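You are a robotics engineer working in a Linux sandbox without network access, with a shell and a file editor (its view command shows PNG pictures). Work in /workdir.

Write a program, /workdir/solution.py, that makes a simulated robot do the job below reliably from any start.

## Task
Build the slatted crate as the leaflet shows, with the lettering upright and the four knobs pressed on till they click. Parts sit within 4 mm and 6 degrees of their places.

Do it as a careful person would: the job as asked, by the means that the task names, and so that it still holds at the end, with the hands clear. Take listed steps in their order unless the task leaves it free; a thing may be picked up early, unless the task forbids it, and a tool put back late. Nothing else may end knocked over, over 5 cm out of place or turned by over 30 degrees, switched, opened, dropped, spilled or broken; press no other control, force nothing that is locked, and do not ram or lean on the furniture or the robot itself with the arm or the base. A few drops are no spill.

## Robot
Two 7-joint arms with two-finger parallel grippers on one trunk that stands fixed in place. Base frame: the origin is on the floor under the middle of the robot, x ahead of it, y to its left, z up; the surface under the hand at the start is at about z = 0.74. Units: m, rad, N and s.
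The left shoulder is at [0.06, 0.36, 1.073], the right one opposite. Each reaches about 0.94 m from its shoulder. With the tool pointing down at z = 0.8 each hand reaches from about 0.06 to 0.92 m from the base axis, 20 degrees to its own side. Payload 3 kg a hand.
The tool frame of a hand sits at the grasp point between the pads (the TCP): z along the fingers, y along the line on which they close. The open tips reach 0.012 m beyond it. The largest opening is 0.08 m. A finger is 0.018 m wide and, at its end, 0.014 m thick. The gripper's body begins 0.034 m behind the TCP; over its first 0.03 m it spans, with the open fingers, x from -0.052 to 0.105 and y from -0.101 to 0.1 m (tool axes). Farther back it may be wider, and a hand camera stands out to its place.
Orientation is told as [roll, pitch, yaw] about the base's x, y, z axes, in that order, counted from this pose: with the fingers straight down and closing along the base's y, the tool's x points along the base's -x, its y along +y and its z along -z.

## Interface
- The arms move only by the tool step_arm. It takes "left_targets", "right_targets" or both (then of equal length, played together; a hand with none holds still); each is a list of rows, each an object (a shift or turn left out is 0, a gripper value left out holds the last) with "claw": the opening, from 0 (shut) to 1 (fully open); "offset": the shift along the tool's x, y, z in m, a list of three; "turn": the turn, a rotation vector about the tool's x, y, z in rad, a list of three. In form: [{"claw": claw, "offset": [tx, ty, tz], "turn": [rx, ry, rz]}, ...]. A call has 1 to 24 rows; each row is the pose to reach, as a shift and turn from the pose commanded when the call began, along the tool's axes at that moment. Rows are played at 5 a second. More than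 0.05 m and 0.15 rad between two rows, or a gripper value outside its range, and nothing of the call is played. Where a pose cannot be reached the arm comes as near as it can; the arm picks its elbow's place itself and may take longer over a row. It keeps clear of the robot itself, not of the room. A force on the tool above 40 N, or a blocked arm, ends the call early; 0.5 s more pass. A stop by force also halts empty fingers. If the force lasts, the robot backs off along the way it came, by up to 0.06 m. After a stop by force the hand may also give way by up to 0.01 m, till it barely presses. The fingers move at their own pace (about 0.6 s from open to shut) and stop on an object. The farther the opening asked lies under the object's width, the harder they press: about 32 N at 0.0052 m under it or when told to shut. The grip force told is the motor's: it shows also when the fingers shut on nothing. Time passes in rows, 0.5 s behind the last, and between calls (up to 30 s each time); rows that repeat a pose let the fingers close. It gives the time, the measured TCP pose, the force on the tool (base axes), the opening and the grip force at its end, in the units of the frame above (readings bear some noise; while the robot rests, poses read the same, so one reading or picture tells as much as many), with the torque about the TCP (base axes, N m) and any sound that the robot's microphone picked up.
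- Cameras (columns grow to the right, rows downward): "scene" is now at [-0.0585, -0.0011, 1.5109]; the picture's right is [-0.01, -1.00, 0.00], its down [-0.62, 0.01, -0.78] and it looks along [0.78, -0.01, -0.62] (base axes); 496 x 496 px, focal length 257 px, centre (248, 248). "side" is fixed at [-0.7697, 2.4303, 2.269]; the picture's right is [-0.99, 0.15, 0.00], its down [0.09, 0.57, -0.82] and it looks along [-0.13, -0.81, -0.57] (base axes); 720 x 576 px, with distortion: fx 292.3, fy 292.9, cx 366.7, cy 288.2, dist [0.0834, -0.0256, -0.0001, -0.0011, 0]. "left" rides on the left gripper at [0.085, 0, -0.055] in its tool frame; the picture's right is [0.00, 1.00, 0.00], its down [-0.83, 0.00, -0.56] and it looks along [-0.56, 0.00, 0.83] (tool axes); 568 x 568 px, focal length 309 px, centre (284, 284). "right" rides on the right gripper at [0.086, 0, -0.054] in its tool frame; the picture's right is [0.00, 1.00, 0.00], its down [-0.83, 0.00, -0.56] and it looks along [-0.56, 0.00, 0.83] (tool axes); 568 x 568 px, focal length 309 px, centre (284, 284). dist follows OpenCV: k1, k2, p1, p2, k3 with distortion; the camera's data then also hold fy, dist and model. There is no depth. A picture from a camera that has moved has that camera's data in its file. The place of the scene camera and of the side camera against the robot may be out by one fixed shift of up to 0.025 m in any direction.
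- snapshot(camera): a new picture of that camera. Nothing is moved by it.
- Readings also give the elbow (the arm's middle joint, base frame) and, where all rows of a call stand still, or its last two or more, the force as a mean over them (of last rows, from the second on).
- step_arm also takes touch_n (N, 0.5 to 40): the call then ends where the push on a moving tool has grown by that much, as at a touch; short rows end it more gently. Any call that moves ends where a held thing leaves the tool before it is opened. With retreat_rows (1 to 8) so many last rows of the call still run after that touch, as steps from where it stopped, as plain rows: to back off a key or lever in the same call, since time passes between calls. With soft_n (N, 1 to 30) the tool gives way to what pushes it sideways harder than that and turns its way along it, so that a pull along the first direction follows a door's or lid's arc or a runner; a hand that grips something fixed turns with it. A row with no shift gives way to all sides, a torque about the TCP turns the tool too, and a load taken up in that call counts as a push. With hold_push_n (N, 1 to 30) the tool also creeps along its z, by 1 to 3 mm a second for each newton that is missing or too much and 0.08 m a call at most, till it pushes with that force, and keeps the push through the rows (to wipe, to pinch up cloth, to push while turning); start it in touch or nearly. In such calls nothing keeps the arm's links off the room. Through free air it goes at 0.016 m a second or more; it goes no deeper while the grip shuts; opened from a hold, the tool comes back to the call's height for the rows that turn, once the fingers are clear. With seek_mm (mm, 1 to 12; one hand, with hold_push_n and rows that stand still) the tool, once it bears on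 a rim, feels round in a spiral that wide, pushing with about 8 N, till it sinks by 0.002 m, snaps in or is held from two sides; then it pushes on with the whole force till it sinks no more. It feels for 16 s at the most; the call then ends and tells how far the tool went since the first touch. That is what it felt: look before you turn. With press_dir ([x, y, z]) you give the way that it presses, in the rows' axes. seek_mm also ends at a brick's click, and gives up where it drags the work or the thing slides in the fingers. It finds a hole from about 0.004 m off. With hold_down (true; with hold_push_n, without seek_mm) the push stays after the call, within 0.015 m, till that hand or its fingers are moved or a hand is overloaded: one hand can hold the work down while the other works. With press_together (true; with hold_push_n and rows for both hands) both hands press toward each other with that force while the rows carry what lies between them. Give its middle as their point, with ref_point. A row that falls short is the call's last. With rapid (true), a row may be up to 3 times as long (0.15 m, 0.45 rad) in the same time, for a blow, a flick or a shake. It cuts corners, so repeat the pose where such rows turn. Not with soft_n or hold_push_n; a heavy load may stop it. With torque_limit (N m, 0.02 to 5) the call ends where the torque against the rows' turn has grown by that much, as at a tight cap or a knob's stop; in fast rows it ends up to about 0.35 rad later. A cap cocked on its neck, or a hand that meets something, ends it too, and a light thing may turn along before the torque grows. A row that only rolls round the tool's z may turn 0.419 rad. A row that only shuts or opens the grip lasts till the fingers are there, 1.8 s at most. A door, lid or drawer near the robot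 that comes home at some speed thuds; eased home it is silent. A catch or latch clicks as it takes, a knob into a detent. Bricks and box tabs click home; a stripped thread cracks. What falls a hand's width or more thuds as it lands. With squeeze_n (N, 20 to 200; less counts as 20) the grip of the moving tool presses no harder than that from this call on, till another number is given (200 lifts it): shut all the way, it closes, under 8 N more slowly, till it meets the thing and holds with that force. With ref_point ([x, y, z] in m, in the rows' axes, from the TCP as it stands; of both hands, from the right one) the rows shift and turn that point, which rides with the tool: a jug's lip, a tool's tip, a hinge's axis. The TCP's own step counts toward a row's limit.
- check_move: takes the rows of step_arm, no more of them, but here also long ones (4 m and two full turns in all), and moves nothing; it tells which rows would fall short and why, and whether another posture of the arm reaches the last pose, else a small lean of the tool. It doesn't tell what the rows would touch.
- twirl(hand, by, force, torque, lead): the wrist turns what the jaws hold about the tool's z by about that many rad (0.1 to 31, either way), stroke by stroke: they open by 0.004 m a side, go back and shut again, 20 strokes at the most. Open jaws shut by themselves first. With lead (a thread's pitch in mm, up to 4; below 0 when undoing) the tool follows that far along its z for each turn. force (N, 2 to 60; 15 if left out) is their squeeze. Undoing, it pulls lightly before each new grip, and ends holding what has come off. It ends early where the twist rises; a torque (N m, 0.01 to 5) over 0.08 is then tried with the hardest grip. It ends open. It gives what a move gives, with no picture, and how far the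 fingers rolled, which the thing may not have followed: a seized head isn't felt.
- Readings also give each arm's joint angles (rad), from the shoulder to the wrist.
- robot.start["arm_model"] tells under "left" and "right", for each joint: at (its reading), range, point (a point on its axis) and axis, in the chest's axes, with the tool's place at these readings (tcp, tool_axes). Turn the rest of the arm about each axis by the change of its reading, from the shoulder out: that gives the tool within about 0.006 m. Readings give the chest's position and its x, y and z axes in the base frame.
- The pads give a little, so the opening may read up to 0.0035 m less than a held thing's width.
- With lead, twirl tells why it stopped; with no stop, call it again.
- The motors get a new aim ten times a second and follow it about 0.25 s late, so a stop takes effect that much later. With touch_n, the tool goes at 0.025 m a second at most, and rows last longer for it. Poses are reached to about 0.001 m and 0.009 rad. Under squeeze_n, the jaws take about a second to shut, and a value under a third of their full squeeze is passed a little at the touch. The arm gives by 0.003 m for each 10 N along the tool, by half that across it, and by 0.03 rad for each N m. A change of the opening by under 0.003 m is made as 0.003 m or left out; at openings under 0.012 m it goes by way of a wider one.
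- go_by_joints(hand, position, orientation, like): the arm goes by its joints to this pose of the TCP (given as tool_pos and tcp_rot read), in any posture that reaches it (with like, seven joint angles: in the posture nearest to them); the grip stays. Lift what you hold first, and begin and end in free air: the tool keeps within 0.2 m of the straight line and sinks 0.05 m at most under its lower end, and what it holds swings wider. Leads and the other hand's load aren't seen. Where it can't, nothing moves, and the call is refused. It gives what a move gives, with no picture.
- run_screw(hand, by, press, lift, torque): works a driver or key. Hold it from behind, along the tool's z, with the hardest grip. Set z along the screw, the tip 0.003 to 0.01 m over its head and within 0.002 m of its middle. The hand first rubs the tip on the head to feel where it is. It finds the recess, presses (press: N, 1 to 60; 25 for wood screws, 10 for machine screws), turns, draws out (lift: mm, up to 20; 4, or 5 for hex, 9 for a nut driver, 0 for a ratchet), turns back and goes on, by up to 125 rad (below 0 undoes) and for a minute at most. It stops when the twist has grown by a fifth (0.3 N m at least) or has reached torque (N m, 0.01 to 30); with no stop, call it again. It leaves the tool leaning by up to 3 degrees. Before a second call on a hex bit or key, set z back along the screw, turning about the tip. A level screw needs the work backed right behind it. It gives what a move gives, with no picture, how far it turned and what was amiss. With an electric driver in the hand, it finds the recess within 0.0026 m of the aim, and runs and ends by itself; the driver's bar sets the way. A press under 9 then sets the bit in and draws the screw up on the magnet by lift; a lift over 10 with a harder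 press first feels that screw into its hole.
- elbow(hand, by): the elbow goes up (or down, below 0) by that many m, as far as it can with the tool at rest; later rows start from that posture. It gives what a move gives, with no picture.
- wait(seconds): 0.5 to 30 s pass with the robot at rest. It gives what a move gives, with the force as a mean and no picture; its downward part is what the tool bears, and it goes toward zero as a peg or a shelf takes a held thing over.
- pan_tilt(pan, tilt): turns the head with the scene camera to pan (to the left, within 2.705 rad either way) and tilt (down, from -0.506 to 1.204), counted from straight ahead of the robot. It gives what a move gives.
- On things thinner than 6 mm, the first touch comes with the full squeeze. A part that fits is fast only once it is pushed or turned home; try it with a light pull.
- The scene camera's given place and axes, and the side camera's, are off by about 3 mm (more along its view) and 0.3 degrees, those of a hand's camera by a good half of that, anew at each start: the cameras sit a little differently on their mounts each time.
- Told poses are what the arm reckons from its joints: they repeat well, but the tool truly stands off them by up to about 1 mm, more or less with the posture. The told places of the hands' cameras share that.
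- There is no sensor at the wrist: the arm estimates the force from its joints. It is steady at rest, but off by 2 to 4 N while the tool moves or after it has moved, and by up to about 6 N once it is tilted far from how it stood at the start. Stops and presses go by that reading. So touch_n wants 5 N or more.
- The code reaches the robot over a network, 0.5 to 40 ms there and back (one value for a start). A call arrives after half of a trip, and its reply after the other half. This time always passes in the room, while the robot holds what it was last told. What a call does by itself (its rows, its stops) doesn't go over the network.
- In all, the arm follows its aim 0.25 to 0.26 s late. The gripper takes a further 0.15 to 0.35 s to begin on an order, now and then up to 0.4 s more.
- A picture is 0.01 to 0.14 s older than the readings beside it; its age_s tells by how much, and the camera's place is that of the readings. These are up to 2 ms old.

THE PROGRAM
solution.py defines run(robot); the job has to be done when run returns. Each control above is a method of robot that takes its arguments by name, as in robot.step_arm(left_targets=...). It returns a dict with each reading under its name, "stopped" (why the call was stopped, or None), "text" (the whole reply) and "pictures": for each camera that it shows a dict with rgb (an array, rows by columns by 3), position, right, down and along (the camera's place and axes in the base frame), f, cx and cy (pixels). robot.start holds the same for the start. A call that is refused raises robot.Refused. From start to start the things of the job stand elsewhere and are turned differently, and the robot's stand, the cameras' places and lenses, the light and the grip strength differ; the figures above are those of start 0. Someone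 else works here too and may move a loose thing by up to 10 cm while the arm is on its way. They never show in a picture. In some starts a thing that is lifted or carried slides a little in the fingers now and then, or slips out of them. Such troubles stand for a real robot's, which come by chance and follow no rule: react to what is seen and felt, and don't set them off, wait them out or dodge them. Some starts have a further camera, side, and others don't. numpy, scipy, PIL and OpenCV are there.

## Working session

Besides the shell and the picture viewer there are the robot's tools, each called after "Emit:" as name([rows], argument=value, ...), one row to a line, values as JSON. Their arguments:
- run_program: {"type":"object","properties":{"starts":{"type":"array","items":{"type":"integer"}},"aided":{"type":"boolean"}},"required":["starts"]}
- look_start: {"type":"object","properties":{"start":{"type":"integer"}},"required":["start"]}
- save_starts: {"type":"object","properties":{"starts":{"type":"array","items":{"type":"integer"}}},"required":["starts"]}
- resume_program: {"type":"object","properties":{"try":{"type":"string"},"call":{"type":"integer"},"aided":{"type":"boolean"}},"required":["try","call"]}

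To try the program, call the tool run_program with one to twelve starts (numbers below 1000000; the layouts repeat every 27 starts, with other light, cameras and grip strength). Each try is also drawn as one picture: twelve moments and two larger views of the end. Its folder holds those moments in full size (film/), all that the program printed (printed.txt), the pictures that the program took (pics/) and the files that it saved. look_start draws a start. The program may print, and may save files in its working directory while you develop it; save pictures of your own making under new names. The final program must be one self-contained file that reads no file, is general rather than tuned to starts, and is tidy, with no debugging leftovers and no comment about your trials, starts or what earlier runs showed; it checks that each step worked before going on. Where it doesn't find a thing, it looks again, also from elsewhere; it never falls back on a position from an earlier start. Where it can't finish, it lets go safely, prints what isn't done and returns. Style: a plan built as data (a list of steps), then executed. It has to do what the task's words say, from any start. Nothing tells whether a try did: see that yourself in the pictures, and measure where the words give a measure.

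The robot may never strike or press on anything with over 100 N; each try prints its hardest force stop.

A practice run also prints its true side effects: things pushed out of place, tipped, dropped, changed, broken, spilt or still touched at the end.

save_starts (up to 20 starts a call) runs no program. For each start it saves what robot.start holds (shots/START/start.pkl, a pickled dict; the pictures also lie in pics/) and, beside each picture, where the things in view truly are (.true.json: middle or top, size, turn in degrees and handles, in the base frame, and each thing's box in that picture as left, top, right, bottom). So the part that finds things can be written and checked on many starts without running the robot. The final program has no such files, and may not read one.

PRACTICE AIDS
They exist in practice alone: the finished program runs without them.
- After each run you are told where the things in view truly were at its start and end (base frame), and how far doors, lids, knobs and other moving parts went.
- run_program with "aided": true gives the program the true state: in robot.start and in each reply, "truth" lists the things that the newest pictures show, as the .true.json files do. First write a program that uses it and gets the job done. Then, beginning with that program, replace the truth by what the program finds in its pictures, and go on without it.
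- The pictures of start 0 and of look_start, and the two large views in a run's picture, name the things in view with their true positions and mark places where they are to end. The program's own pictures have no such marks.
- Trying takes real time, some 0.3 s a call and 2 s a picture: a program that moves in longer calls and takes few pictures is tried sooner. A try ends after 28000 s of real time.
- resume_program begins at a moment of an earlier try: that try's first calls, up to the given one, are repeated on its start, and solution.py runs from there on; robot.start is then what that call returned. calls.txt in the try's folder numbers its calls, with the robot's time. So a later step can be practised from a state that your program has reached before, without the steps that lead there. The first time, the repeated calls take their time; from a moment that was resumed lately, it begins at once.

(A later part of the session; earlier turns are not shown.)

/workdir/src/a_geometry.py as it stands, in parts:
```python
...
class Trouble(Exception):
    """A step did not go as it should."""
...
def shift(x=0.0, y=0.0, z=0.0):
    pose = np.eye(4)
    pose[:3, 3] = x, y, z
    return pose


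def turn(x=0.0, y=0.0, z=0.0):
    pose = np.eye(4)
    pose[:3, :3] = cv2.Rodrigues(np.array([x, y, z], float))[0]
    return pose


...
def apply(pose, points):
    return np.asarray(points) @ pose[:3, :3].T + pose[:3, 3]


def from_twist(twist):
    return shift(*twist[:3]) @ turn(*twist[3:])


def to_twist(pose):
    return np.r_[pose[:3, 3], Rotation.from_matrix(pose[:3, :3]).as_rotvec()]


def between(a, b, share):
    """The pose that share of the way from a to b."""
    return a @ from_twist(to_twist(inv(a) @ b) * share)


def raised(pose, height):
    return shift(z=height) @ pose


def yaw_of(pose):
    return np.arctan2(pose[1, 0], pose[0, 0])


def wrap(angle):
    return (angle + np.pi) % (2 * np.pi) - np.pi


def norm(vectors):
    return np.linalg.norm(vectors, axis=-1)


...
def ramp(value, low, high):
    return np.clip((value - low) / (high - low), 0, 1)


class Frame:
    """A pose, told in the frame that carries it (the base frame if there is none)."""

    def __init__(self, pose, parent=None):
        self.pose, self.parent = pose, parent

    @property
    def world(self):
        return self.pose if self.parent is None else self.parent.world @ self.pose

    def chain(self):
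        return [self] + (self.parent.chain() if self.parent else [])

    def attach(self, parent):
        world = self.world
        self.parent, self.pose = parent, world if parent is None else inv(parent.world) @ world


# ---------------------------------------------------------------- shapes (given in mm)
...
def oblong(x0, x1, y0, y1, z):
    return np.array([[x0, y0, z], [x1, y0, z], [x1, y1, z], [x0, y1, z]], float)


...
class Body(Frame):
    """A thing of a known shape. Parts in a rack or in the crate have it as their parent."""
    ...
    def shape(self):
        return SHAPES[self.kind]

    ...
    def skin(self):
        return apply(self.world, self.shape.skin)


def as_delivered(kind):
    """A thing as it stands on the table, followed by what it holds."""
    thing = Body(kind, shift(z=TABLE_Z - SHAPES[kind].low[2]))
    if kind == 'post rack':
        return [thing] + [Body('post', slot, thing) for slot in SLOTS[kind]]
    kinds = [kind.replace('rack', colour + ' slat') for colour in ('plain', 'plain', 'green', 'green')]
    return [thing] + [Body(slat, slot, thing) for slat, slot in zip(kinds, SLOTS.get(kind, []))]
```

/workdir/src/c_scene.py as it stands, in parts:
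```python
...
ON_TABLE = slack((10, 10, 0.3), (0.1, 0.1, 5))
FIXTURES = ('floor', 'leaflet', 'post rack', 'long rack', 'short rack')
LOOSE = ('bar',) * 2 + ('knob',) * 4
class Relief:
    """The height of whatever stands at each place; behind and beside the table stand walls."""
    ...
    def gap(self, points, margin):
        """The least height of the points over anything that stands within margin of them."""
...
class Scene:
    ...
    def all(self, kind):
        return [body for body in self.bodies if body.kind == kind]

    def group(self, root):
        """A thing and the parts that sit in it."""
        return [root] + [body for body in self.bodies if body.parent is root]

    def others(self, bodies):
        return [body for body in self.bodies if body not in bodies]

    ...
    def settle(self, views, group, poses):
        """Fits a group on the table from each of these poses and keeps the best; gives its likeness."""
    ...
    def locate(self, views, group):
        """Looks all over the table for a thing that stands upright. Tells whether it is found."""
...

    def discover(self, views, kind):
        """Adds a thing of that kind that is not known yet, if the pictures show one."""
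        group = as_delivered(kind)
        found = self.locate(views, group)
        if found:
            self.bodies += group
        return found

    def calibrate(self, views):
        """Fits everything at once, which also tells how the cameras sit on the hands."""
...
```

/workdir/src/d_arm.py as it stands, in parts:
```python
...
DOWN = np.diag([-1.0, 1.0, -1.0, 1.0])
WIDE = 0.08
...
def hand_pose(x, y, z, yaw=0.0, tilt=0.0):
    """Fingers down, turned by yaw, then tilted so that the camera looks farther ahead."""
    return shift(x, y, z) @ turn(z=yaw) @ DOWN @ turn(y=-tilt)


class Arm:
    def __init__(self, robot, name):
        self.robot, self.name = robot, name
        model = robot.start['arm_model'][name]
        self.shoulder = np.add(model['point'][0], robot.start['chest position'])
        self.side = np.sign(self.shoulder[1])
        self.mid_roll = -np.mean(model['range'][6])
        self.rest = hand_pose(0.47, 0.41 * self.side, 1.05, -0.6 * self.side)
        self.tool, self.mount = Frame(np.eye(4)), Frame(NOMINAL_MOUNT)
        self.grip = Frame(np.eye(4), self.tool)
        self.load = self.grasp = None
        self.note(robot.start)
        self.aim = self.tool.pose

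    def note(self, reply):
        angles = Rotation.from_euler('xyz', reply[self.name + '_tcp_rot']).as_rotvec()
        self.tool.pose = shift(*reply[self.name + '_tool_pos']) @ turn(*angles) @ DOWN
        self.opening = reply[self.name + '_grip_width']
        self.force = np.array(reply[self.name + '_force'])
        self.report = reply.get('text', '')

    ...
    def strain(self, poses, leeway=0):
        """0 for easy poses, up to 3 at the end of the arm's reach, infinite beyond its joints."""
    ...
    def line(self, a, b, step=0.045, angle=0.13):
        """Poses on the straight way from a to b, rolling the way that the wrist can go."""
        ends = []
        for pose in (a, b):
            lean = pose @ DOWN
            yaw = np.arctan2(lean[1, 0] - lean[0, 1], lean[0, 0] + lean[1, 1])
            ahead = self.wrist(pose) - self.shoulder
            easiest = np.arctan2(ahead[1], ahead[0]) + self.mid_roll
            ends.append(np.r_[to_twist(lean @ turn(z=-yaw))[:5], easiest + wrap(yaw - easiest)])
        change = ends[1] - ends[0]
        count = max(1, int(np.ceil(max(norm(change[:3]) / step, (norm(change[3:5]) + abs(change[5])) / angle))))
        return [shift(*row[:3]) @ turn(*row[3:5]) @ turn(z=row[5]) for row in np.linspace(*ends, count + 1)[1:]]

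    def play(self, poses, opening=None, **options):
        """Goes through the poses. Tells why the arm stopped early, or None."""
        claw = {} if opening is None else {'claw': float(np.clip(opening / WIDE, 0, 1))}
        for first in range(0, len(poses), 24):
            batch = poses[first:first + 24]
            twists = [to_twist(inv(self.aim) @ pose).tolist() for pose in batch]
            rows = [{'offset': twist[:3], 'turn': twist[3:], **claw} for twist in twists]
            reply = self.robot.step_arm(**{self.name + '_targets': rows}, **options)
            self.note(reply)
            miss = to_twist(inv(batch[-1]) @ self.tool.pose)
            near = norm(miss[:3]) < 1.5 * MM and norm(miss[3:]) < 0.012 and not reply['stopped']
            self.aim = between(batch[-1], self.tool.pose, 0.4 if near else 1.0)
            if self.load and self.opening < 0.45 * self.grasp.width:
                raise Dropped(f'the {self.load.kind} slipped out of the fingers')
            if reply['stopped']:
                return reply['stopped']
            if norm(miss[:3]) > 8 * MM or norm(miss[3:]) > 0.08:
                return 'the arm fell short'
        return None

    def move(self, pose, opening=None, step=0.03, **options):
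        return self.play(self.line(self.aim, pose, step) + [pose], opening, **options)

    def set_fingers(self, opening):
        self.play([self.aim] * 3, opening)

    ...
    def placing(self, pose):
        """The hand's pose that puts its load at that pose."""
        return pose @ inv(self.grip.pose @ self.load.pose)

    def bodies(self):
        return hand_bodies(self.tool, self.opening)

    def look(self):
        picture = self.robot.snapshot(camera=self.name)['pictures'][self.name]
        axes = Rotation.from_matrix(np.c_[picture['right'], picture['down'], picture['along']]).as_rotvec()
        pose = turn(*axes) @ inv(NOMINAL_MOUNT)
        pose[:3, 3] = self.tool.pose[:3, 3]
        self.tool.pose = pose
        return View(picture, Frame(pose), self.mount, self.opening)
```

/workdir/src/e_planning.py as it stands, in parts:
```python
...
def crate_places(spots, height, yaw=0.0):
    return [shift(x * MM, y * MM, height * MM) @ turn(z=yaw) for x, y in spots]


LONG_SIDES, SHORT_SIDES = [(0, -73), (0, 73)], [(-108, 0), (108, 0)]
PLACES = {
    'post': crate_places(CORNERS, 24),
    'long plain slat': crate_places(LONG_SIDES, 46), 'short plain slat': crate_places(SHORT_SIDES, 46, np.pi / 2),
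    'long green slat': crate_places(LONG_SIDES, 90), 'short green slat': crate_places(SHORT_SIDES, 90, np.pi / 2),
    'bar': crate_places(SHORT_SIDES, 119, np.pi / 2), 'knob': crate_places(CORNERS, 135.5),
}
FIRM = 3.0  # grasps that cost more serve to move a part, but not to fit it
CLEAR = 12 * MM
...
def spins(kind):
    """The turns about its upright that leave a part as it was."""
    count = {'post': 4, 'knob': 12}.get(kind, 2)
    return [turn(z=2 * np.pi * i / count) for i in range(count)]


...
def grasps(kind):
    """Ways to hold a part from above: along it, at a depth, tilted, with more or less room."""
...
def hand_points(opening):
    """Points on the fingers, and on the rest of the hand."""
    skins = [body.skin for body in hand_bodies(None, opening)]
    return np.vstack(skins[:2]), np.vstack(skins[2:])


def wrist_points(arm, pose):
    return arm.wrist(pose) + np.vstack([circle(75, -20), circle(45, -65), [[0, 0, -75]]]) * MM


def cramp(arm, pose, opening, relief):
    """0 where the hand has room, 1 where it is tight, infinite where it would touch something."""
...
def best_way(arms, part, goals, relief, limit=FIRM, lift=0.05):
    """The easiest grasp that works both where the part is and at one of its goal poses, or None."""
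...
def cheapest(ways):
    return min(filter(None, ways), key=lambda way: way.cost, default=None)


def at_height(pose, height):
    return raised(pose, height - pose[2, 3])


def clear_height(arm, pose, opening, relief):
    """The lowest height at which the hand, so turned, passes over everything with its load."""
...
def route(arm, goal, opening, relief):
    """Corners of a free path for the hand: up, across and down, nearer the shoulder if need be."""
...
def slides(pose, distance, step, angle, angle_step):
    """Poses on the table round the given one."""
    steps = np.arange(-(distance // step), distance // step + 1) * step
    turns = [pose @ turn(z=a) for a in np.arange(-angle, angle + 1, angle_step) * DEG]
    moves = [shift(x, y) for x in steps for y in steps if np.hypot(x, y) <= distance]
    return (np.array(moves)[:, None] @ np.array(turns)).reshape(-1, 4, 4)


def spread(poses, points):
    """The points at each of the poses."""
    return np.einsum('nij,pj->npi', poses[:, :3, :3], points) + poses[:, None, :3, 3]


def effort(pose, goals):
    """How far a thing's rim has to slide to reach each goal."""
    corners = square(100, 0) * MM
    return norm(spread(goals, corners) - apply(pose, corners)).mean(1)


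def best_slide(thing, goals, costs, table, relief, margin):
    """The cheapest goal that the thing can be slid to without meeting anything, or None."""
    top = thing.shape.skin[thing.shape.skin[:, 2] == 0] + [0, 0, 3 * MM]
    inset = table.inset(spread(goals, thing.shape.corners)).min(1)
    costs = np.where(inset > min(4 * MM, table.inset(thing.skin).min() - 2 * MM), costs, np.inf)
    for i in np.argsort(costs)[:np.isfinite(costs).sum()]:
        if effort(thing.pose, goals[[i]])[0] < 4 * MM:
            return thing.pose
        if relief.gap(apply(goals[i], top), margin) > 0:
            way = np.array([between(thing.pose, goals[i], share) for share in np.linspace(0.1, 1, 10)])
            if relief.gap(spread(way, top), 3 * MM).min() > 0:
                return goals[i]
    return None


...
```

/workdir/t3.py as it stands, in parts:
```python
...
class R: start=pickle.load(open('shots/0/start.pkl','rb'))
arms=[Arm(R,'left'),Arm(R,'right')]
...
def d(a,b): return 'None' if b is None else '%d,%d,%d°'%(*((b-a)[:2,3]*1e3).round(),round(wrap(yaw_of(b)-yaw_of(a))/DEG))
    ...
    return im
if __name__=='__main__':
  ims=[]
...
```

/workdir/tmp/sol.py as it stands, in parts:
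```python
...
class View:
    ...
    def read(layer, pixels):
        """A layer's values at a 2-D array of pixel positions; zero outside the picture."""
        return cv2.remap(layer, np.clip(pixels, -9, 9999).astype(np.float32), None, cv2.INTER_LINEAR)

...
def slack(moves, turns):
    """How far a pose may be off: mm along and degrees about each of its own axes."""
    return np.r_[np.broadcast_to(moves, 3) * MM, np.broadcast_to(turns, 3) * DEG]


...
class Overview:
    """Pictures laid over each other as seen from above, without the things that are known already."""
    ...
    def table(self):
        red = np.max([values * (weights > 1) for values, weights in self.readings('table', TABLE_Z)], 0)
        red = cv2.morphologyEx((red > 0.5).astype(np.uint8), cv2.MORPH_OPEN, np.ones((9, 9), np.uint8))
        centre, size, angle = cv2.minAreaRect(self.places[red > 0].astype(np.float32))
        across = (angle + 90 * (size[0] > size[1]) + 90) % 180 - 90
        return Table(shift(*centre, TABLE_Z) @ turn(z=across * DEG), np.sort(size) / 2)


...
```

View /workdir/tmp/a.png

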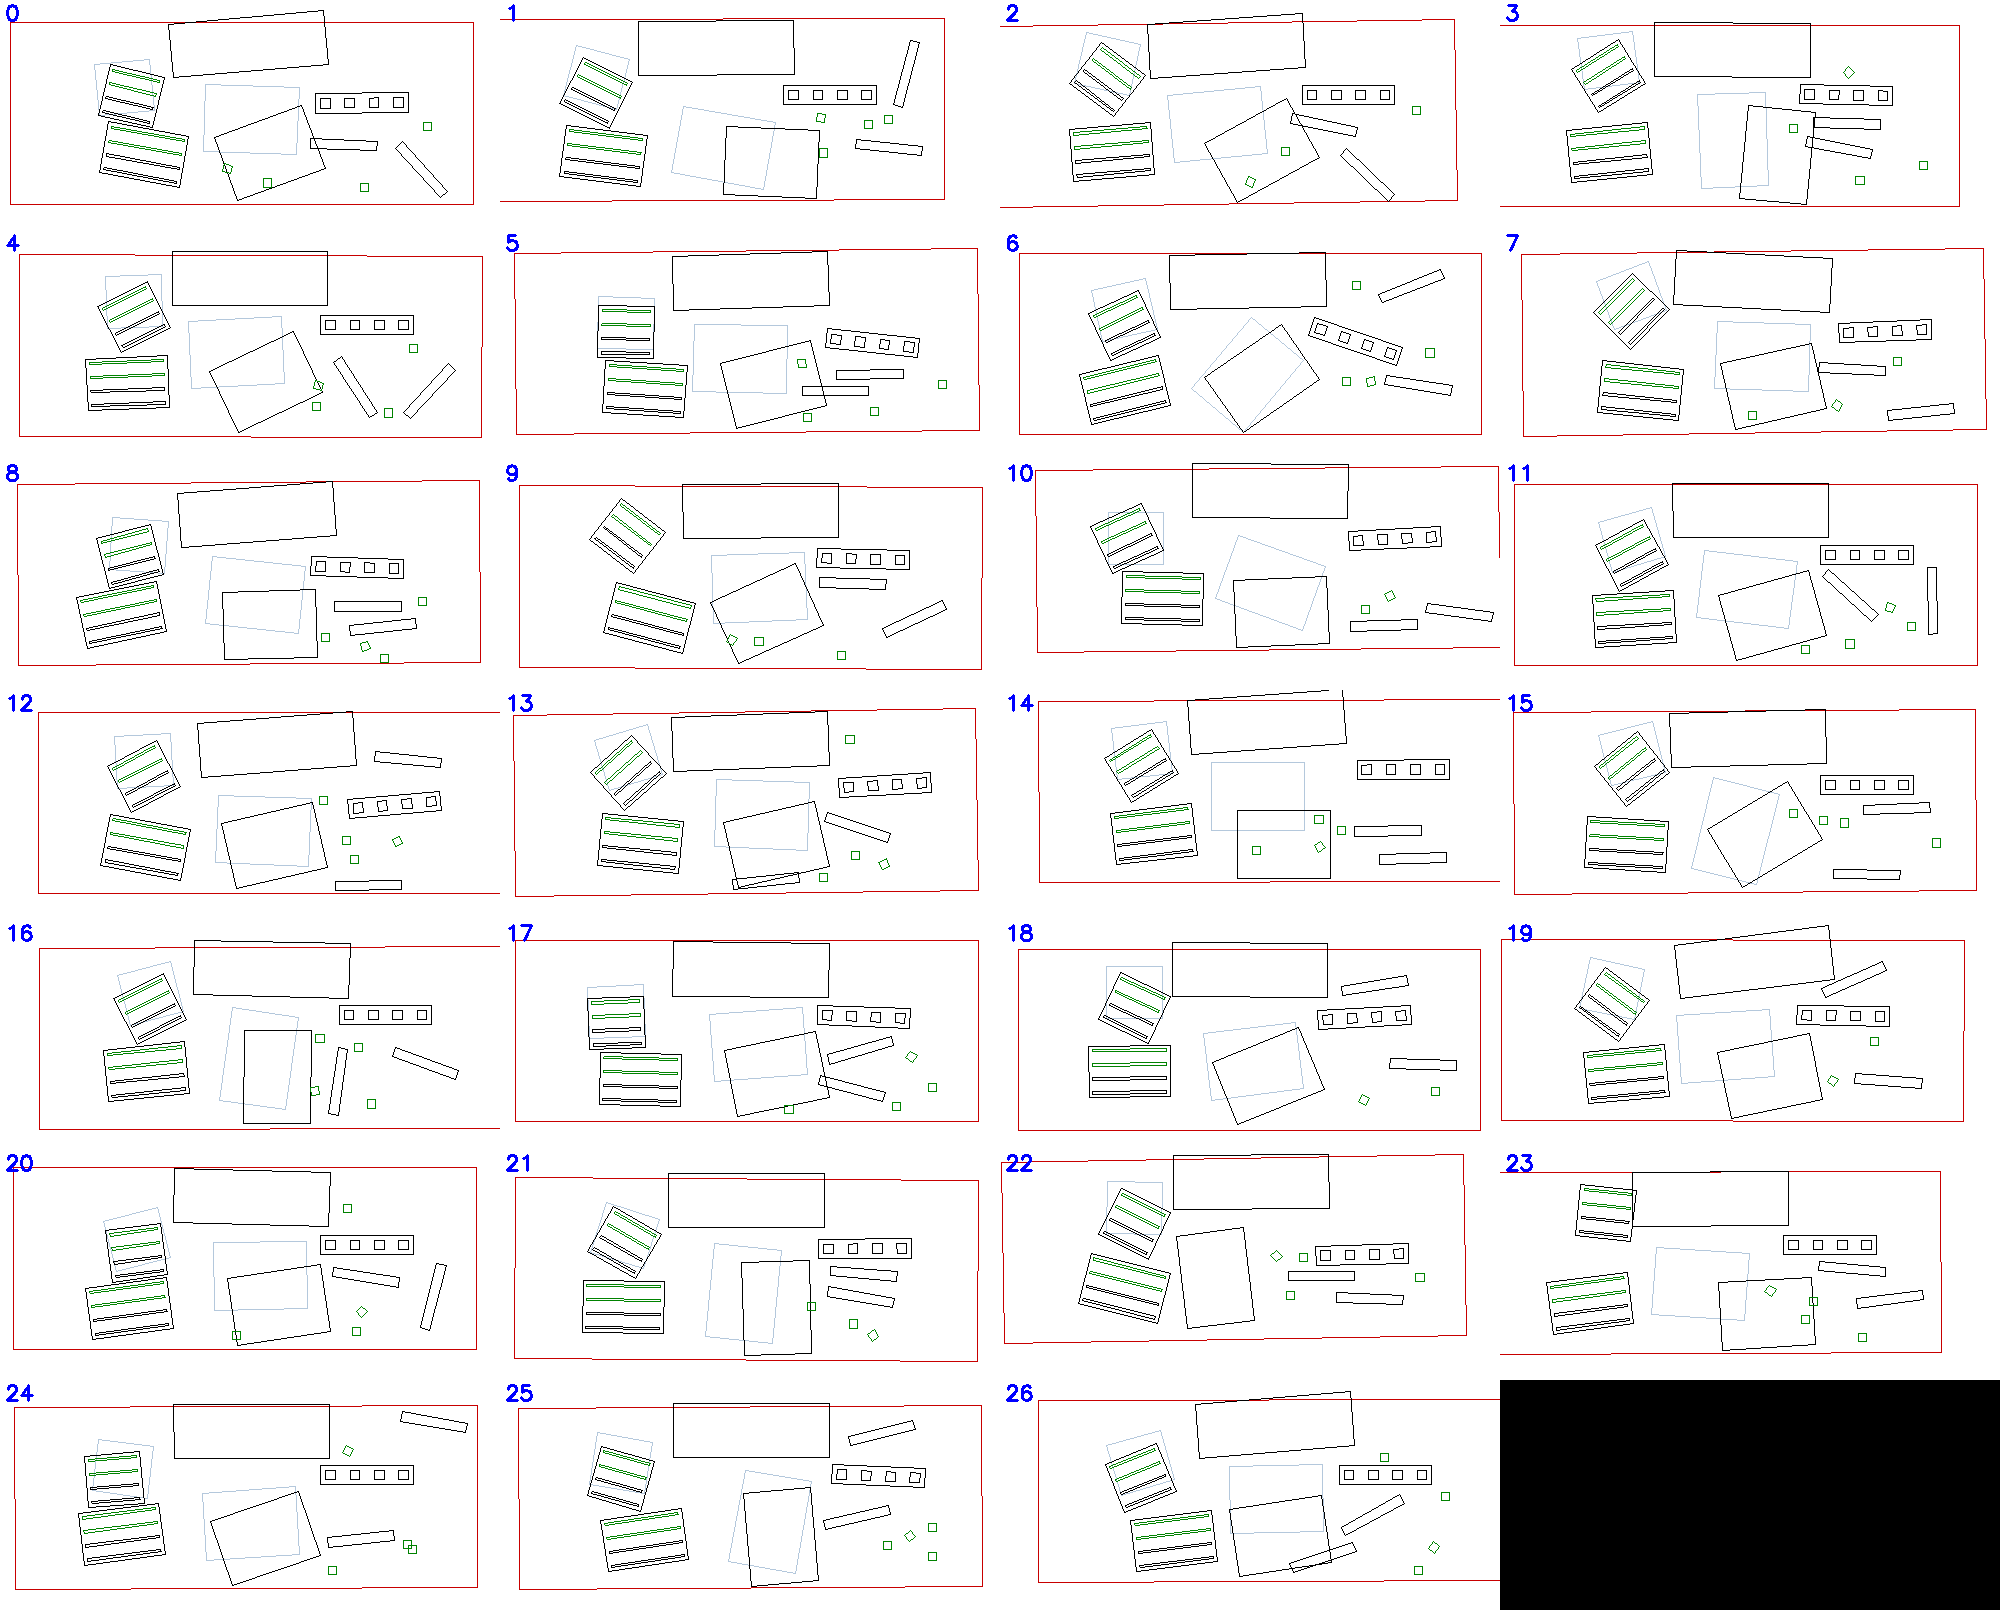

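```bash
cd /workdir && ls runs/010_start6/pics | head -20 | tr '\n' ' ' && python - <<'E'
s=open('/workdir/src/d_arm.py').read()
s=s.replace("self.mid_roll = -np.mean(model['range'][6])","self.mid_roll = self.side * np.mean(model['range'][6])")
s=s.replace("return [shift(*row[:3]) @ turn(*row[3:5]) @ turn(z=row[5]) for row in np.linspace(*ends, count + 1)[1:]]",
"return [shift(*row[:3]) @ turn(*row[3:5]) @ turn(z=row[5]) @ DOWN for row in np.linspace(*ends, count + 1)[1:]]")
open('/workdir/src/d_arm.py','w').write(s)
s=open('/workdir/src/e_planning.py').read()
a=s.index('def best_slide')
s=s[:a]+'''def best_slide(thing, goals, costs, relief, margin, surcharge=lambda goal: 0):
    """The cheapest goal that the thing can be slid to without meeting anything."""
    foot = thing.shape.skin[thing.shape.skin[:, 2] == 0] * 0.96 + [0, 0, 3 * MM]
    best, least = thing.pose, np.inf
    for i in np.argsort(costs):
        if costs[i] >= least:
            break
        if relief.gap(apply(goals[i], foot), margin) > 0:
            cost = costs[i] + surcharge(goals[i])
            if cost < least and relief.gap(spread(sweep(thing.pose, goals[i]), foot), 4.5 * MM).min() > 0:
                best, least = goals[i], cost
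    return best


def sweep(a, b):
    return np.array([between(a, b, share) for share in np.linspace(0.1, 1, 10)])


def by_nearness(arms, thing):
    return sorted(arms, key=lambda arm: norm(arm.shoulder - thing.middle))


def work_spot(scene, arms):
    """Where the crate should stand for both hands to reach it and have room round it."""
    floor = scene.floor
    fixed = Relief([body for body in scene.others([floor]) if body.kind in FIXTURES], scene.table)
    hand_room = np.vstack([oblong(-60, 60, -174, 174, 80), oblong(-209, 209, -50, 50, 80),
                           oblong(-165, 165, -130, 130, 120), oblong(-126, 126, -91, 91, 15)]) * MM
    goals = slides(floor.pose, 0.26, 0.01, 90, 7.5)
    goals = goals[fixed.gap(spread(goals, hand_room), CLEAR) > CLEAR]
    inset = scene.table.inset(spread(goals, floor.shape.corners)).min(1)
    goals, inset = goals[inset > -6 * MM], inset[inset > -6 * MM]
    costs = 25 * effort(floor.pose, goals) + 2 * ramp(-inset, -15 * MM, 6 * MM)
    for part in scene.loose():
        local = (part.skin[::5, :2] - goals[:, None, :2, 3]) @ goals[:, :2, :2]
        costs += (np.abs(local) < floor.shape.high[:2] + 25 * MM).all(2).any(1) * 0.7
    for rack, spots, height, tilt in (('post rack', CORNERS, 140, 14), ('long rack', LONG_SIDES + SHORT_SIDES, 55, 0)):
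        holds = np.array([spin @ hand_pose(0, 0, 0, tilt=t * DEG) for t in (0, tilt, -tilt) for spin in spins('post')])
        near, far = by_nearness(arms, scene.all(rack)[0])
        for place in crate_places(spots, height):
            poses = (goals @ place)[:, None] @ holds
            costs += np.minimum((near.strain(poses) + np.repeat([0, 2, 2], 4)).min(1),
                                far.strain(poses[:, :4]).min(1) + 12)
    return best_slide(floor, goals, costs, fixed, 18 * MM)


def rack_spot(scene, arms, rack, home):
    """Where a rack should stand for its parts to be within reach; for its last part, near its home."""
    arm, parts = by_nearness(arms, rack)[0], scene.group(rack)[1:]
    relief = scene.relief(scene.group(rack))
    goals = np.vstack([[rack.pose], slides(home, 40 * MM, 8 * MM, 24, 8)])
    if len(parts) > 1:
        goals = np.vstack([goals, slides(rack.pose, 0.12, 0.02, 60, 15)])
    goals = goals[scene.table.inset(spread(goals, rack.shape.corners)).min(1)
                  > min(0, scene.table.inset(rack.skin).min() - MM)]
    turned = np.arctan2(goals[:, 1, 0], goals[:, 0, 0]) - yaw_of(home)
    astray = (norm(goals[:, :2, 3] - home[:2, 3]) > 45 * MM) | (np.abs(wrap(turned)) > 27 * DEG)
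    work = effort(rack.pose, goals)
    costs = 25 * work + 1.5 * (work > MM) + astray * (2.0 if len(parts) > 1 else 100)
    options = [grasp for grasp in grasps(parts[0].kind)[::2] if grasp.cost <= FIRM]
    holds = np.array([grasp.pose for grasp in options])

    def ease(poses):
        return arm.strain(poses[..., None, :, :] @ holds) + [grasp.cost for grasp in options]

    def crowding(goal):
        total = 0
        for part in parts:
            plain = np.minimum(ease(goal @ part.pose), 30)
            roomy = (plain[j] for j in np.argsort(plain)[:24] if plain[j] < 30
                     and cramp(arm, goal @ part.pose @ holds[j], options[j].opening, relief) == 0)
            total += next(roomy, 30) - plain.min()
        return total

    for part in parts:
        costs += np.minimum(ease(goals @ part.pose).min(1), 30)
    return best_slide(rack, goals, costs, relief, 9 * MM, crowding)


def finished_crate(pose):
    floor = Body('floor', pose)
    return [floor] + [Body(kind, place, floor) for kind in PLACES for place in PLACES[kind]]


def free_spots(scene, part, reserved):
    """Poses in which the part can stand upright: in its rack, or on the table away from other things."""
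    if part.kind not in LOOSE:
        rack, = scene.all(part.kind.split()[0] + ' rack')
        return [rack.pose @ slot for slot in scene.vacant(rack, SLOTS[rack.kind])]
    poses = slides(shift(*scene.table.pose[:2, 3]) @ as_delivered(part.kind)[0].pose, 0.6, 0.025,
                   60 * (part.kind == 'bar'), 30)
    outline = part.shape.skin[part.shape.skin[:, 2] == part.shape.low[2]] + [0, 0, MM]
    poses = poses[scene.table.inset(spread(poses, part.shape.corners)).min(1) > 35 * MM]
    return list(poses[scene.relief([part], reserved).gap(spread(poses, outline), 36 * MM) > 0])
'''
open('/workdir/src/e_planning.py','w').write(s)
s=open('/workdir/src/c_scene.py').read()
s=s.replace('''    def group(self, root):''','''    @property
    def floor(self):
        return self.all('floor')[0]

    def loose(self):
        return [body for body in self.bodies if body.parent is None and body.kind not in FIXTURES]

    def vacant(self, holder, places):
        taken = [part.pose[:3, 3] for part in self.group(holder)[1:]]
        return [place for place in places if all(norm(place[:3, 3] - spot) > 8 * MM for spot in taken)]

    def group(self, root):''')
s=s.replace('''    def discover(self''','''    def confirm(self, views, root):
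        """Measures a thing anew where it was last seen. Tells whether it is still there."""
        group, before = self.group(root), root.pose
        likeness = self.settle(views, group, [before])
        if likeness < 0.7:
            likeness = self.settle(views, group, [before @ shift(*step) for step in NUDGES * 4 * MM])
        if likeness < 0.45:
            root.pose = before
        return likeness >= 0.45

    def discover(self''')
open('/workdir/src/c_scene.py','w').write(s)
E
cat > src/f_skills.py <<'E'


# ---------------------------------------------------------------- doing the work

IN_HAND = slack((8, 0.5, 8), (0.4, 10, 0.4))
TOUCH = 7


def lookouts(arm):
    side = arm.side
    return [hand_pose(0.58, 0.33 * side, 1.05, 0, 0.12), hand_pose(0.73, 0.48 * side, 1.04, -1.57 * side),
            hand_pose(0.70, 0.22 * side, 1.0, -1.57 * side), hand_pose(0.58, 0.08 * side, 0.97, -0.2 * side)]


def viewpoint(target, distance, bearing, tilt):
    """The pose of a hand whose camera looks at the target."""
    hand = hand_pose(0, 0, 0, bearing, tilt)
    return shift(*target - apply(hand @ NOMINAL_MOUNT, [0, 0, distance])) @ hand


def apart(a, b, shape):
    """How far the corners of a shape lie apart at two poses."""
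    return norm(apply(a, shape.corners) - apply(b, shape.corners)).max()


class Builder:
    def __init__(self, robot):
        self.arms = [Arm(robot, 'left'), Arm(robot, 'right')]
        self.scene = Scene()
        self.homes = {}
        self.spot = None

    # ---- moving and looking

    def other(self, arm):
        return self.arms[arm is self.arms[0]]

    def relief(self, *without):
        return self.scene.relief([*without, *(arm.load for arm in self.arms)])

    def fly(self, arm, goal, opening=None):
        """Goes by a free path; empty fingers take the given opening once they are in the clear."""
        corners = [arm.aim] + route(arm, goal, max(arm.opening, opening or 0), self.relief())
        legs = [arm.line(a, b, 0.02 if b[2, 3] < a[2, 3] - 0.9 * norm(a[:3, 3] - b[:3, 3]) else 0.04) + [b]
                for a, b in zip(corners, corners[1:])] or [[goal]]
        rising = norm(legs[0][-1][:2, 3] - arm.aim[:2, 3]) < MM and len(legs) > 1
        stopped = arm.play(legs.pop(0)) if rising and opening is not None else None
        stopped = stopped or arm.play([pose for leg in legs for pose in leg], opening)
        if stopped:
            raise Trouble(f'the {arm.name} hand was stopped on its way: {stopped}')

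    def park(self, arm):
        if norm(arm.aim[:3, 3] - arm.rest[:3, 3]) > 0.02:
            self.fly(arm, arm.rest, None if arm.load else WIDE)

    def travel(self, arm, goal, opening=None):
        self.park(self.other(arm))
        self.fly(arm, goal, opening)

    def above(self, arm, pose, opening):
        return at_height(pose, max(pose[2, 3], clear_height(arm, pose, opening, self.relief())))

    def look_together(self, arm, target):
        """A picture from the working hand, and one from the other hand, which comes to watch."""
        watcher = self.other(arm)
        bulk = np.vstack(hand_points(WIDE))[::4]
        busy = np.vstack([apply(arm.aim, bulk), wrist_points(arm, arm.aim)] + ([arm.load.skin] if arm.load else []))
        busy = cKDTree(np.vstack([busy - [0, 0, drop] for drop in (0, 0.06, 0.12)]))
        relief = self.relief()
        poses = [viewpoint(target, distance, -watcher.side * bearing * DEG, 20 * DEG)
                 for distance in (0.32, 0.37, 0.42, 0.5) for bearing in (60, 45, 75, 30)]
        for pose in poses:
            if (watcher.strain(pose) < 3 and clear_height(watcher, pose, WIDE, relief) < pose[2, 3]
                    and busy.query(np.vstack([apply(pose, bulk), wrist_points(watcher, pose)]))[0].min() > 0.055):
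                if norm(pose[:3, 3] - watcher.aim[:3, 3]) > 0.02:
                    self.fly(watcher, pose, WIDE)
                break
        return [arm.look(), watcher.look()]

    def look_around(self, arms):
        views = []
        for arm in arms:
            for pose in lookouts(arm):
                self.travel(arm, pose, WIDE)
                views.append(arm.look())
        return views

    def check(self, thing, views):
        """Makes sure of where a thing is; if it has gone, finds it again and has the step begin anew."""
        root = thing.chain()[-1]
        if self.scene.confirm(views, root):
            return
        if not self.scene.locate(views, self.scene.group(root)):
            views = self.look_around([arm for arm in self.arms if not arm.load])
            if not self.scene.locate(views, self.scene.group(root)) and root.kind not in FIXTURES:
                self.scene.bodies.remove(root)
        raise Trouble(f'the {root.kind} is not where it was')

    # ---- holding things

    def take_hold(self, way):
        arm, part, grasp = way.arm, way.part, way.grasp
        planned = part.world
        self.travel(arm, raised(self.above(arm, planned @ grasp.pose, grasp.opening), 0.015), grasp.opening)
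        self.check(part, [arm.look()])
        if norm(part.world[:3, 3] - planned[:3, 3]) > 6 * MM:
            raise Trouble(f'the {part.kind} has shifted')
        pose = part.world @ grasp.pose
        arm.move(raised(self.above(arm, pose, grasp.opening), -6 * MM), grasp.opening, step=0.012)
        if arm.move(pose, step=0.005, touch_n=TOUCH) and arm.tool.pose[2, 3] > pose[2, 3] + 2.5 * MM:
            raise Trouble(f'the fingers met something on their way to the {part.kind}')
        arm.set_fingers(0)
        if abs(arm.opening - grasp.width) > 3 * MM:
            arm.set_fingers(grasp.opening)
            raise Trouble(f'the fingers did not close on the {part.kind}')

    def pick_up(self, way):
        self.take_hold(way)
        way.arm.hold(way.part, way.grasp)
        way.arm.move(raised(way.arm.aim, 0.028), step=0.006)

    def let_go(self, arm, holder=None):
        part, opening = arm.load, arm.grasp.opening
        part.attach(holder)
        arm.load = None
        arm.set_fingers(opening)

    def withdraw(self, arm):
        arm.move(self.above(arm, arm.aim, arm.opening), step=0.012)

    def slide(self, thing, goal):
        """Slides a rack or the crate over the table, held by one of the parts that stand in it."""
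        if apart(thing.pose, goal, thing.shape) < 8 * MM:
            return
        parts = self.scene.group(thing)[1:]
        way = cheapest(best_way(self.arms, part, [goal @ part.pose], self.relief(part), lift=0) for part in parts)
        if not way:
            raise Trouble(f'there is no hold by which to slide the {thing.kind}')
        self.take_hold(way)
        arm, begin = way.arm, thing.pose
        hold = inv(begin) @ arm.aim
        shares = np.linspace(0, 1, int(apart(begin, goal, thing.shape) / (5 * MM)) + 2)[1:]
        arm.play([between(begin, goal, share) @ hold for share in shares], touch_n=20)
        thing.pose = at_height(arm.tool.pose @ inv(hold), TABLE_Z)
        thing.pose = shift(*thing.pose[:3, 3]) @ turn(z=yaw_of(thing.pose))
        arm.set_fingers(way.grasp.opening)
        arm.move(raised(self.above(arm, arm.aim, arm.opening), 0.02), step=0.012)
        self.check(thing, self.look_together(arm, thing.middle))
        if apart(thing.pose, goal, thing.shape) > 20 * MM:
            raise Trouble(f'the {thing.kind} did not follow the hand')

    def measure_load(self, arm, holder, views):
        """Measures how the load sits in the fingers, together with the thing that is to take it."""
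        group = self.scene.group(holder) if holder else []
        blockers = self.scene.bodies + arm.bodies()[:2]
        if holder:
            self.check(holder, views)
        free = {arm.grip: IN_HAND, views[1].tool: slack(0.7, 0.1), **({holder: ON_TABLE} if holder else {})}
        fit(views, group + [arm.load], free, blockers)

    def lower(self, arm, holder, places):
        """Brings the load over the handiest of the places and lowers it till it sits; gives that place."""
        part, relief = arm.load, self.relief()

        def hand_at(place):
            return arm.placing(holder.pose @ place if holder else place)

        def cost(place):
            pose = hand_at(place)
            return (max(arm.strain(pose, 1), arm.strain(raised(pose, 0.05), 1))
                    + cramp(arm, pose, arm.grasp.opening, relief))

        place = min((place @ spin for place in places for spin in spins(part.kind)), key=cost)
        self.travel(arm, self.above(arm, hand_at(place), arm.opening))
        for nudge in NUDGES * 1.5 * MM:
            views = self.look_together(arm, part.middle - [0, 0, 0.02])
            self.measure_load(arm, holder, views)
            seated = hand_at(place @ shift(*nudge))
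            over = self.above(arm, seated, arm.opening)
            arm.move(raised(over, -6 * MM), step=0.01)
            arm.move(raised(seated, -2 * MM), step=0.004, touch_n=TOUCH)
            if part.kind == 'knob' and holder:
                if self.press(arm, seated):
                    return place
            elif arm.tool.pose[2, 3] < seated[2, 3] + 2 * MM:
                return place
            arm.move(over, step=0.01)
        raise Trouble(f'the {part.kind} does not go into its place')

    def press(self, arm, seated):
        arm.move(raised(seated, -12 * MM), step=0.001, touch_n=28)
        return 'click' in arm.report

    def put_down(self, way):
        """Moves a part to a spot on the table or in its rack."""
        self.pick_up(way)
        rack = None if way.part.kind in LOOSE else self.scene.all(way.part.kind.split()[0] + ' rack')[0]
        place = self.lower(way.arm, rack, [inv(rack.pose) @ way.goal if rack else way.goal])
        self.let_go(way.arm, rack)
        way.part.pose = place
        self.withdraw(way.arm)

    def seats(self, kind, crate):
        return [crate @ place @ spin for place in self.scene.vacant(self.scene.floor, PLACES[kind])
                for spin in spins(kind)]

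    def can_fit(self, part, pose, crate):
        """Whether, when its turn comes, the part could be taken from that pose straight into the crate."""
        earlier = list(PLACES)[:list(PLACES).index(part.kind)]
        built = [body for body in finished_crate(crate) if body.kind in ['floor', *earlier]]
        gone = [body for body in self.scene.bodies if body.kind in ['floor', *earlier]]
        relief = self.scene.relief([part, *gone], built)
        return best_way(self.arms, Body(part.kind, pose), self.seats(part.kind, crate), relief)

    def way_aside(self, part, crate):
        """A way to a free spot from which the part is easily fitted, or None."""
        reserved = finished_crate(crate) + [Body('floor', pose) for pose in sweep(self.scene.floor.pose, crate)]
        relief, later = self.relief(part), self.scene.relief([part], reserved)
        plain = [grasp for grasp in grasps(part.kind) if grasp.cost == 0]
        spots = sorted(free_spots(self.scene, part, reserved), key=lambda spot: norm(spot[:3, 3] - part.middle))
        handy = (spot for spot in spots if any(
            arm.strain(spot @ grasp.pose) < 0.6 and cramp(arm, spot @ grasp.pose, grasp.opening, later) < 1
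            for arm in self.arms for grasp in plain))
        for spot in itertools.islice(handy, 60):
            way = best_way(self.arms, part, [spot @ spin for spin in spins(part.kind)], relief, np.inf)
            if way and self.can_fit(part, spot, crate):
                return way
        return None

    # ---- the steps

    def survey(self):
        views = self.look_around(self.arms)
        self.scene = scene = Scene()
        scene.table = Overview(views).table()
        for kind in FIXTURES + LOOSE:
            if not scene.discover(views, kind) and kind in FIXTURES:
                raise Trouble(f'the {kind} is not to be seen')
            if kind == 'floor':
                scene.calibrate(views)
        scene.calibrate(views)
        self.homes = {body: body.pose for body in scene.bodies}
        self.spot = work_spot(scene, self.arms)

    def make_room(self):
        floor = self.scene.floor
        track = Relief([Body('floor', pose) for pose in sweep(floor.pose, self.spot)], None)
        for part in self.scene.loose():
            way = self.can_fit(part, part.pose, self.spot)
            in_track = track.gap(part.skin, 15 * MM) < -MM
            if in_track or (track.gap(part.skin, 0.12) < -MM and (not way or way.cost > FIRM)):
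                way = self.way_aside(part, self.spot)
                if way:
                    self.put_down(way)
                elif in_track:
                    raise Trouble(f'a {part.kind} cannot be moved out of the way')

    def pull_crate(self):
        self.slide(self.scene.floor, self.spot)

    def fetch(self, kind):
        """Picks up a part of that kind so that it can go into the crate; gives the arm."""
        scene = self.scene
        parts = [part for part in scene.all(kind) if part.parent is not scene.floor]
        if not parts:
            if not scene.discover(self.look_around(self.arms), kind):
                raise Trouble(f'no {kind} is to be seen')
            return None
        for rack in {part.parent for part in parts} - {None}:
            self.slide(rack, rack_spot(scene, self.arms, rack, self.homes[rack]))
        seats = self.seats(kind, scene.floor.pose)
        ways = [way for way in (best_way(self.arms, part, seats, self.relief(part)) for part in parts) if way]
        if ways:
            racked = [way for way in ways if 'slat' in kind and way.part.parent]
            way = max(racked, key=lambda way: norm(way.part.middle - way.arm.shoulder)) if racked else cheapest(ways)
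            self.pick_up(way)
            return way.arm
        way = cheapest(self.way_aside(part, scene.floor.pose) for part in parts)
        if not way:
            raise Trouble(f'no {kind} is within reach')
        self.put_down(way)
        return None

    def fit_part(self, kind):
        arm = next((arm for arm in self.arms if arm.load), None)
        for _ in range(6):
            arm = arm or self.fetch(kind)
        if not arm:
            raise Trouble(f'no {kind} could be picked up')
        part, floor = arm.load, self.scene.floor
        place = self.lower(arm, floor, self.scene.vacant(floor, PLACES[kind]))
        self.let_go(arm, floor)
        part.pose = place
        self.withdraw(arm)

    def finish(self):
        for arm in self.arms:
            self.park(arm)

    def recover(self):
        """After a trouble: forgets a lost load and lifts the hands clear."""
        for arm in self.arms:
            if arm.load and arm.opening < 0.45 * arm.grasp.width:
                self.scene.bodies.remove(arm.load)
                arm.load = None
            self.withdraw(arm)
E
cat > src/g_plan.py <<'E'


# ---------------------------------------------------------------- the plan

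Step = namedtuple('Step', 'title action arguments', defaults=[()])
ATTEMPTS = 3


def make_plan():
    fitting = [Step(f'fit {kind} {number}', Builder.fit_part, (kind,))
               for kind, places in PLACES.items() for number in range(1, len(places) + 1)]
    return [Step('find the parts', Builder.survey),
            Step('make room for the crate', Builder.make_room),
            fitting[0],
            Step('pull the crate within reach', Builder.pull_crate),
            *fitting[1:],
            Step('take the hands away', Builder.finish)]


def carry_out(builder, step):
    for _ in range(ATTEMPTS):
        try:
            step.action(builder, *step.arguments)
            return True
        except Trouble as trouble:
            print(f'{step.title}: {trouble}')
            builder.recover()
    return False


def run(robot):
    builder, plan = Builder(robot), make_plan()
    for index, step in enumerate(plan):
        if not carry_out(builder, step):
            print('Not done:', ', '.join(step.title for step in plan[index:]))
            return
    print('The crate is built.')
E
cat > src/z_debug.py <<'E'


_plain_run = run


def run(robot):
    import pickle, traceback

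    def strip(reply):
        return {k: ({c: {a: b for a, b in p.items() if a != 'rgb'} for c, p in v.items()} if k == 'pictures' else v)
                for k, v in reply.items()}

    log = [('start', {}, strip(robot.start))]

    class Recorder:
        start, Refused = robot.start, robot.Refused

        def __getattr__(self, name):
            def call(**arguments):
                try:
                    reply = getattr(robot, name)(**arguments)
                except robot.Refused as error:
                    log.append((name, arguments, {'refused': str(error)}))
                    raise
                log.append((name, arguments, strip(reply)))
                return reply
            return call

    try:
        _plain_run(Recorder())
    except Exception:
        print(traceback.format_exc()[-700:])
    finally:
        pickle.dump(log, open('log.pkl', 'wb'))
E
cat > mk.sh <<'E'
#!/bin/sh
cd /workdir; if [ "$1" = final ]; then cat src/[a-y]_*.py > solution.py; else cat src/[a-z]_*.py > solution.py; fi; python -m py_compile solution.py && wc -l solution.py
E
cat > t4.py <<'E'
# planning dry run with an ideal robot and no pictures
from t3 import *
import traceback
class Mock:
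    class Refused(Exception): pass
    def __init__(s):
        s.start=R.start;s.state=dict(R.start);s.n=0;s.rows=0
    def step_arm(s,**k):
        s.n+=1
        for a in s.B.arms:
            rows=k.get(a.name+'_targets')
            if not rows: continue
            s.rows+=len(rows);prev=np.eye(4)
            for r in rows:
                P=from_twist(np.r_[r['offset'],r['turn']]);dd=to_twist(inv(prev)@P);prev=P
                assert norm(dd[:3])<0.05 and norm(dd[3:])<0.15,dd
            P=a.aim@P
            s.state[a.name+'_tool_pos']=P[:3,3];s.state[a.name+'_tcp_rot']=Rotation.from_matrix((P@DOWN)[:3,:3]).as_euler('xyz')
            if 'claw' in r: s.state[a.name+'_grip_width']=r['claw']*.08 or s.w
        s.state['text']='click';return s.state
def dry(s,verbose=False):
    M=Mock();B=M.B=Builder(M);o=[]
    def survey(self):
        self.scene=scene(s);self.homes={b:b.pose for b in self.scene.bodies};self.spot=work_spot(self.scene,self.arms)
    Builder.survey=survey;Builder.check=Builder.measure_load=lambda *a:None;Arm.look=lambda s:None;Scene.discover=lambda *a:False
    th,sl,pd=B.take_hold,B.slide,B.put_down
    def take(w):
        M.w=w.grasp.width
        if w.cost>2.2 or verbose: o.append('%s:%s%.1f/%.1f'%(''.join(x[0] for x in w.part.kind.split()),w.arm.name[0],w.grasp.cost,w.cost))
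        th(w)
    def slide(t,g):
        if apart(t.pose,g,t.shape)>.008:o.append('[%s %s]'%(t.kind[0],d(B.homes[t],g)))
        sl(t,g)
    def put(w): o.append('>'+w.part.kind[0]);pd(w)
    B.take_hold,B.slide,B.put_down=take,slide,put
    t=time.time()
    try:
        for st in make_plan(): getattr(B,st.action.__name__)(*st.arguments)
    except Trouble as e: o.append('FAIL %s: %s'%(st.title,e)); verbose and traceback.print_exc()
    print(s,*o,'| calls',M.n,'rows',M.rows,'t%d'%(time.time()-t),flush=True)
    return B
if __name__=='__main__':
    for s in map(int,sys.argv[1:]): dry(s,len(sys.argv)==2)
E
python t4.py 0
```

```text
000_left.json 000_left.png 000_right.json 000_right.png 000_scene.json 000_scene.png 000_side.json 000_side.png 006_left.json 006_left.png 010_left.json 010_left.png 013_left.json 013_left.png 017_left.json 017_left.png 022_right.json 022_right.png 025_right.json 025_right.png 0 FAIL make room for the crate: a bar cannot be moved out of the way | calls 0 rows 0 t2Traceback (most recent call last):
  File "/workdir/t4.py", line 38, in dry
    for st in make_plan(): getattr(B,st.action.__name__)(*st.arguments)
                           ~~~~~~~~~~~~~~~~~~~~~~~~~~~~~^^^^^^^^^^^^^^^
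  File "/workdir/tmp/sol.py", line 1301, in make_room
    raise Trouble(f'a {part.kind} cannot be moved out of the way')
sol.Trouble: a bar cannot be moved out of the way
```

```bash
cd /workdir && python - <<'E'
s=open('/workdir/src/e_planning.py').read()
s=s.replace("60 * (part.kind == 'bar'), 30)","90 * (part.kind == 'bar'), 30)").replace("min(1) > 35 * MM]","min(1) > 25 * MM]").replace("spread(poses, outline), 36 * MM)","spread(poses, outline), 27 * MM)")
open('/workdir/src/e_planning.py','w').write(s)
E
(python t4.py $(seq 0 2 26) > tmp/o1 & python t4.py $(seq 1 2 26) > tmp/o2; wait; cat tmp/o1 tmp/o2 | sort -n)
```

```text
0 FAIL make room for the crate: a bar cannot be moved out of the way | calls 0 rows 0 t3
1 [f -20,-80,15°] [s -40,20,0°] FAIL fit short plain slat 1: no short plain slat is within reach | calls 99 rows 740 t4
2 >b b:l9.0/10.1 >k >k [f -80,-150,7°] [s -60,0,60°] FAIL fit short plain slat 1: no short plain slat is within reach | calls 137 rows 1039 t7
3 >k [f -40,-70,0°] [s -60,0,45°] FAIL fit short plain slat 1: no short plain slat is within reach | calls 111 rows 861 t3
4 [f -90,-40,7°] [s -40,0,24°] FAIL fit short plain slat 1: no short plain slat is within reach | calls 98 rows 759 t3
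5 [f -80,-10,7°] [s -16,0,-8°] FAIL fit short plain slat 1: no short plain slat is within reach | calls 97 rows 713 t3
6 [f -20,-60,-30°] [s -40,0,15°] FAIL fit short plain slat 1: no short plain slat is within reach | calls 98 rows 731 t3
7 >b b:r3.8/4.1 >k [f -90,-30,7°] [s -40,0,24°] FAIL fit short plain slat 1: no short plain slat is within reach | calls 123 rows 914 t3
8 >k [f -70,-50,7°] [s -24,32,24°] FAIL fit short plain slat 1: no short plain slat is within reach | calls 110 rows 797 t3
9 >k >k [f -70,-20,22°] [s -16,24,-16°] FAIL fit short plain slat 1: no short plain slat is within reach | calls 124 rows 918 t4
10 [f -80,-30,22°] [s -20,80,45°] FAIL fit short plain slat 1: no short plain slat is within reach | calls 99 rows 771 t3
11 [f -60,-60,30°] [s -40,0,15°] FAIL fit short plain slat 1: no short plain slat is within reach | calls 99 rows 777 t3
12 >k [f -50,-40,0°] [s -40,0,24°] FAIL fit short plain slat 1: no short plain slat is within reach | calls 111 rows 845 t3
13 >b [f -70,-20,22°] [s -40,0,24°] FAIL fit short plain slat 1: no short plain slat is within reach | calls 111 rows 856 t3
14 >k >k >k [f -130,-60,0°] [s -40,-20,45°] FAIL fit short plain slat 1: no short plain slat is within reach | calls 133 rows 995 t4
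15 >k [f -30,-80,15°] [s -40,0,24°] FAIL fit short plain slat 1: no short plain slat is within reach | calls 112 rows 848 t3
16 [f -40,-20,7°] [s -40,20,15°] FAIL fit short plain slat 1: no short plain slat is within reach | calls 97 rows 761 t3
17 [f -60,20,15°] [s -24,-8,0°] FAIL fit short plain slat 1: no short plain slat is within reach | calls 100 rows 748 t3
18 [f -40,-40,15°] [s -40,0,24°] FAIL fit short plain slat 1: no short plain slat is within reach | calls 98 rows 741 t3
19 [f -90,-120,0°] [s -40,0,-24°] FAIL fit short plain slat 1: no short plain slat is within reach | calls 96 rows 729 t3
20 >k [f -90,-40,0°] [s -24,0,0°] FAIL fit short plain slat 1: no short plain slat is within reach | calls 109 rows 805 t3
21 [f -30,-50,7°] [s -24,16,0°] FAIL fit short plain slat 1: no short plain slat is within reach | calls 99 rows 756 t3
22 >b b:r2.3/2.3 >k >k >k [f -70,-110,82°] [s -60,-40,60°] FAIL fit short plain slat 1: no short plain slat is within reach | calls 155 rows 1188 t5
23 >k [f -70,-120,7°] [s -60,60,60°] FAIL fit short plain slat 1: no short plain slat is within reach | calls 112 rows 850 t3
24 [f -60,-40,0°] [s -8,24,-8°] FAIL fit short plain slat 1: no short plain slat is within reach | calls 98 rows 717 t3
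25 [f -40,-30,15°] [s -40,0,-8°] FAIL fit short plain slat 1: no short plain slat is within reach | calls 96 rows 738 t3
26 >b [f -100,-20,0°] [s -40,0,8°] FAIL fit short plain slat 1: no short plain slat is within reach | calls 108 rows 786 t3
```

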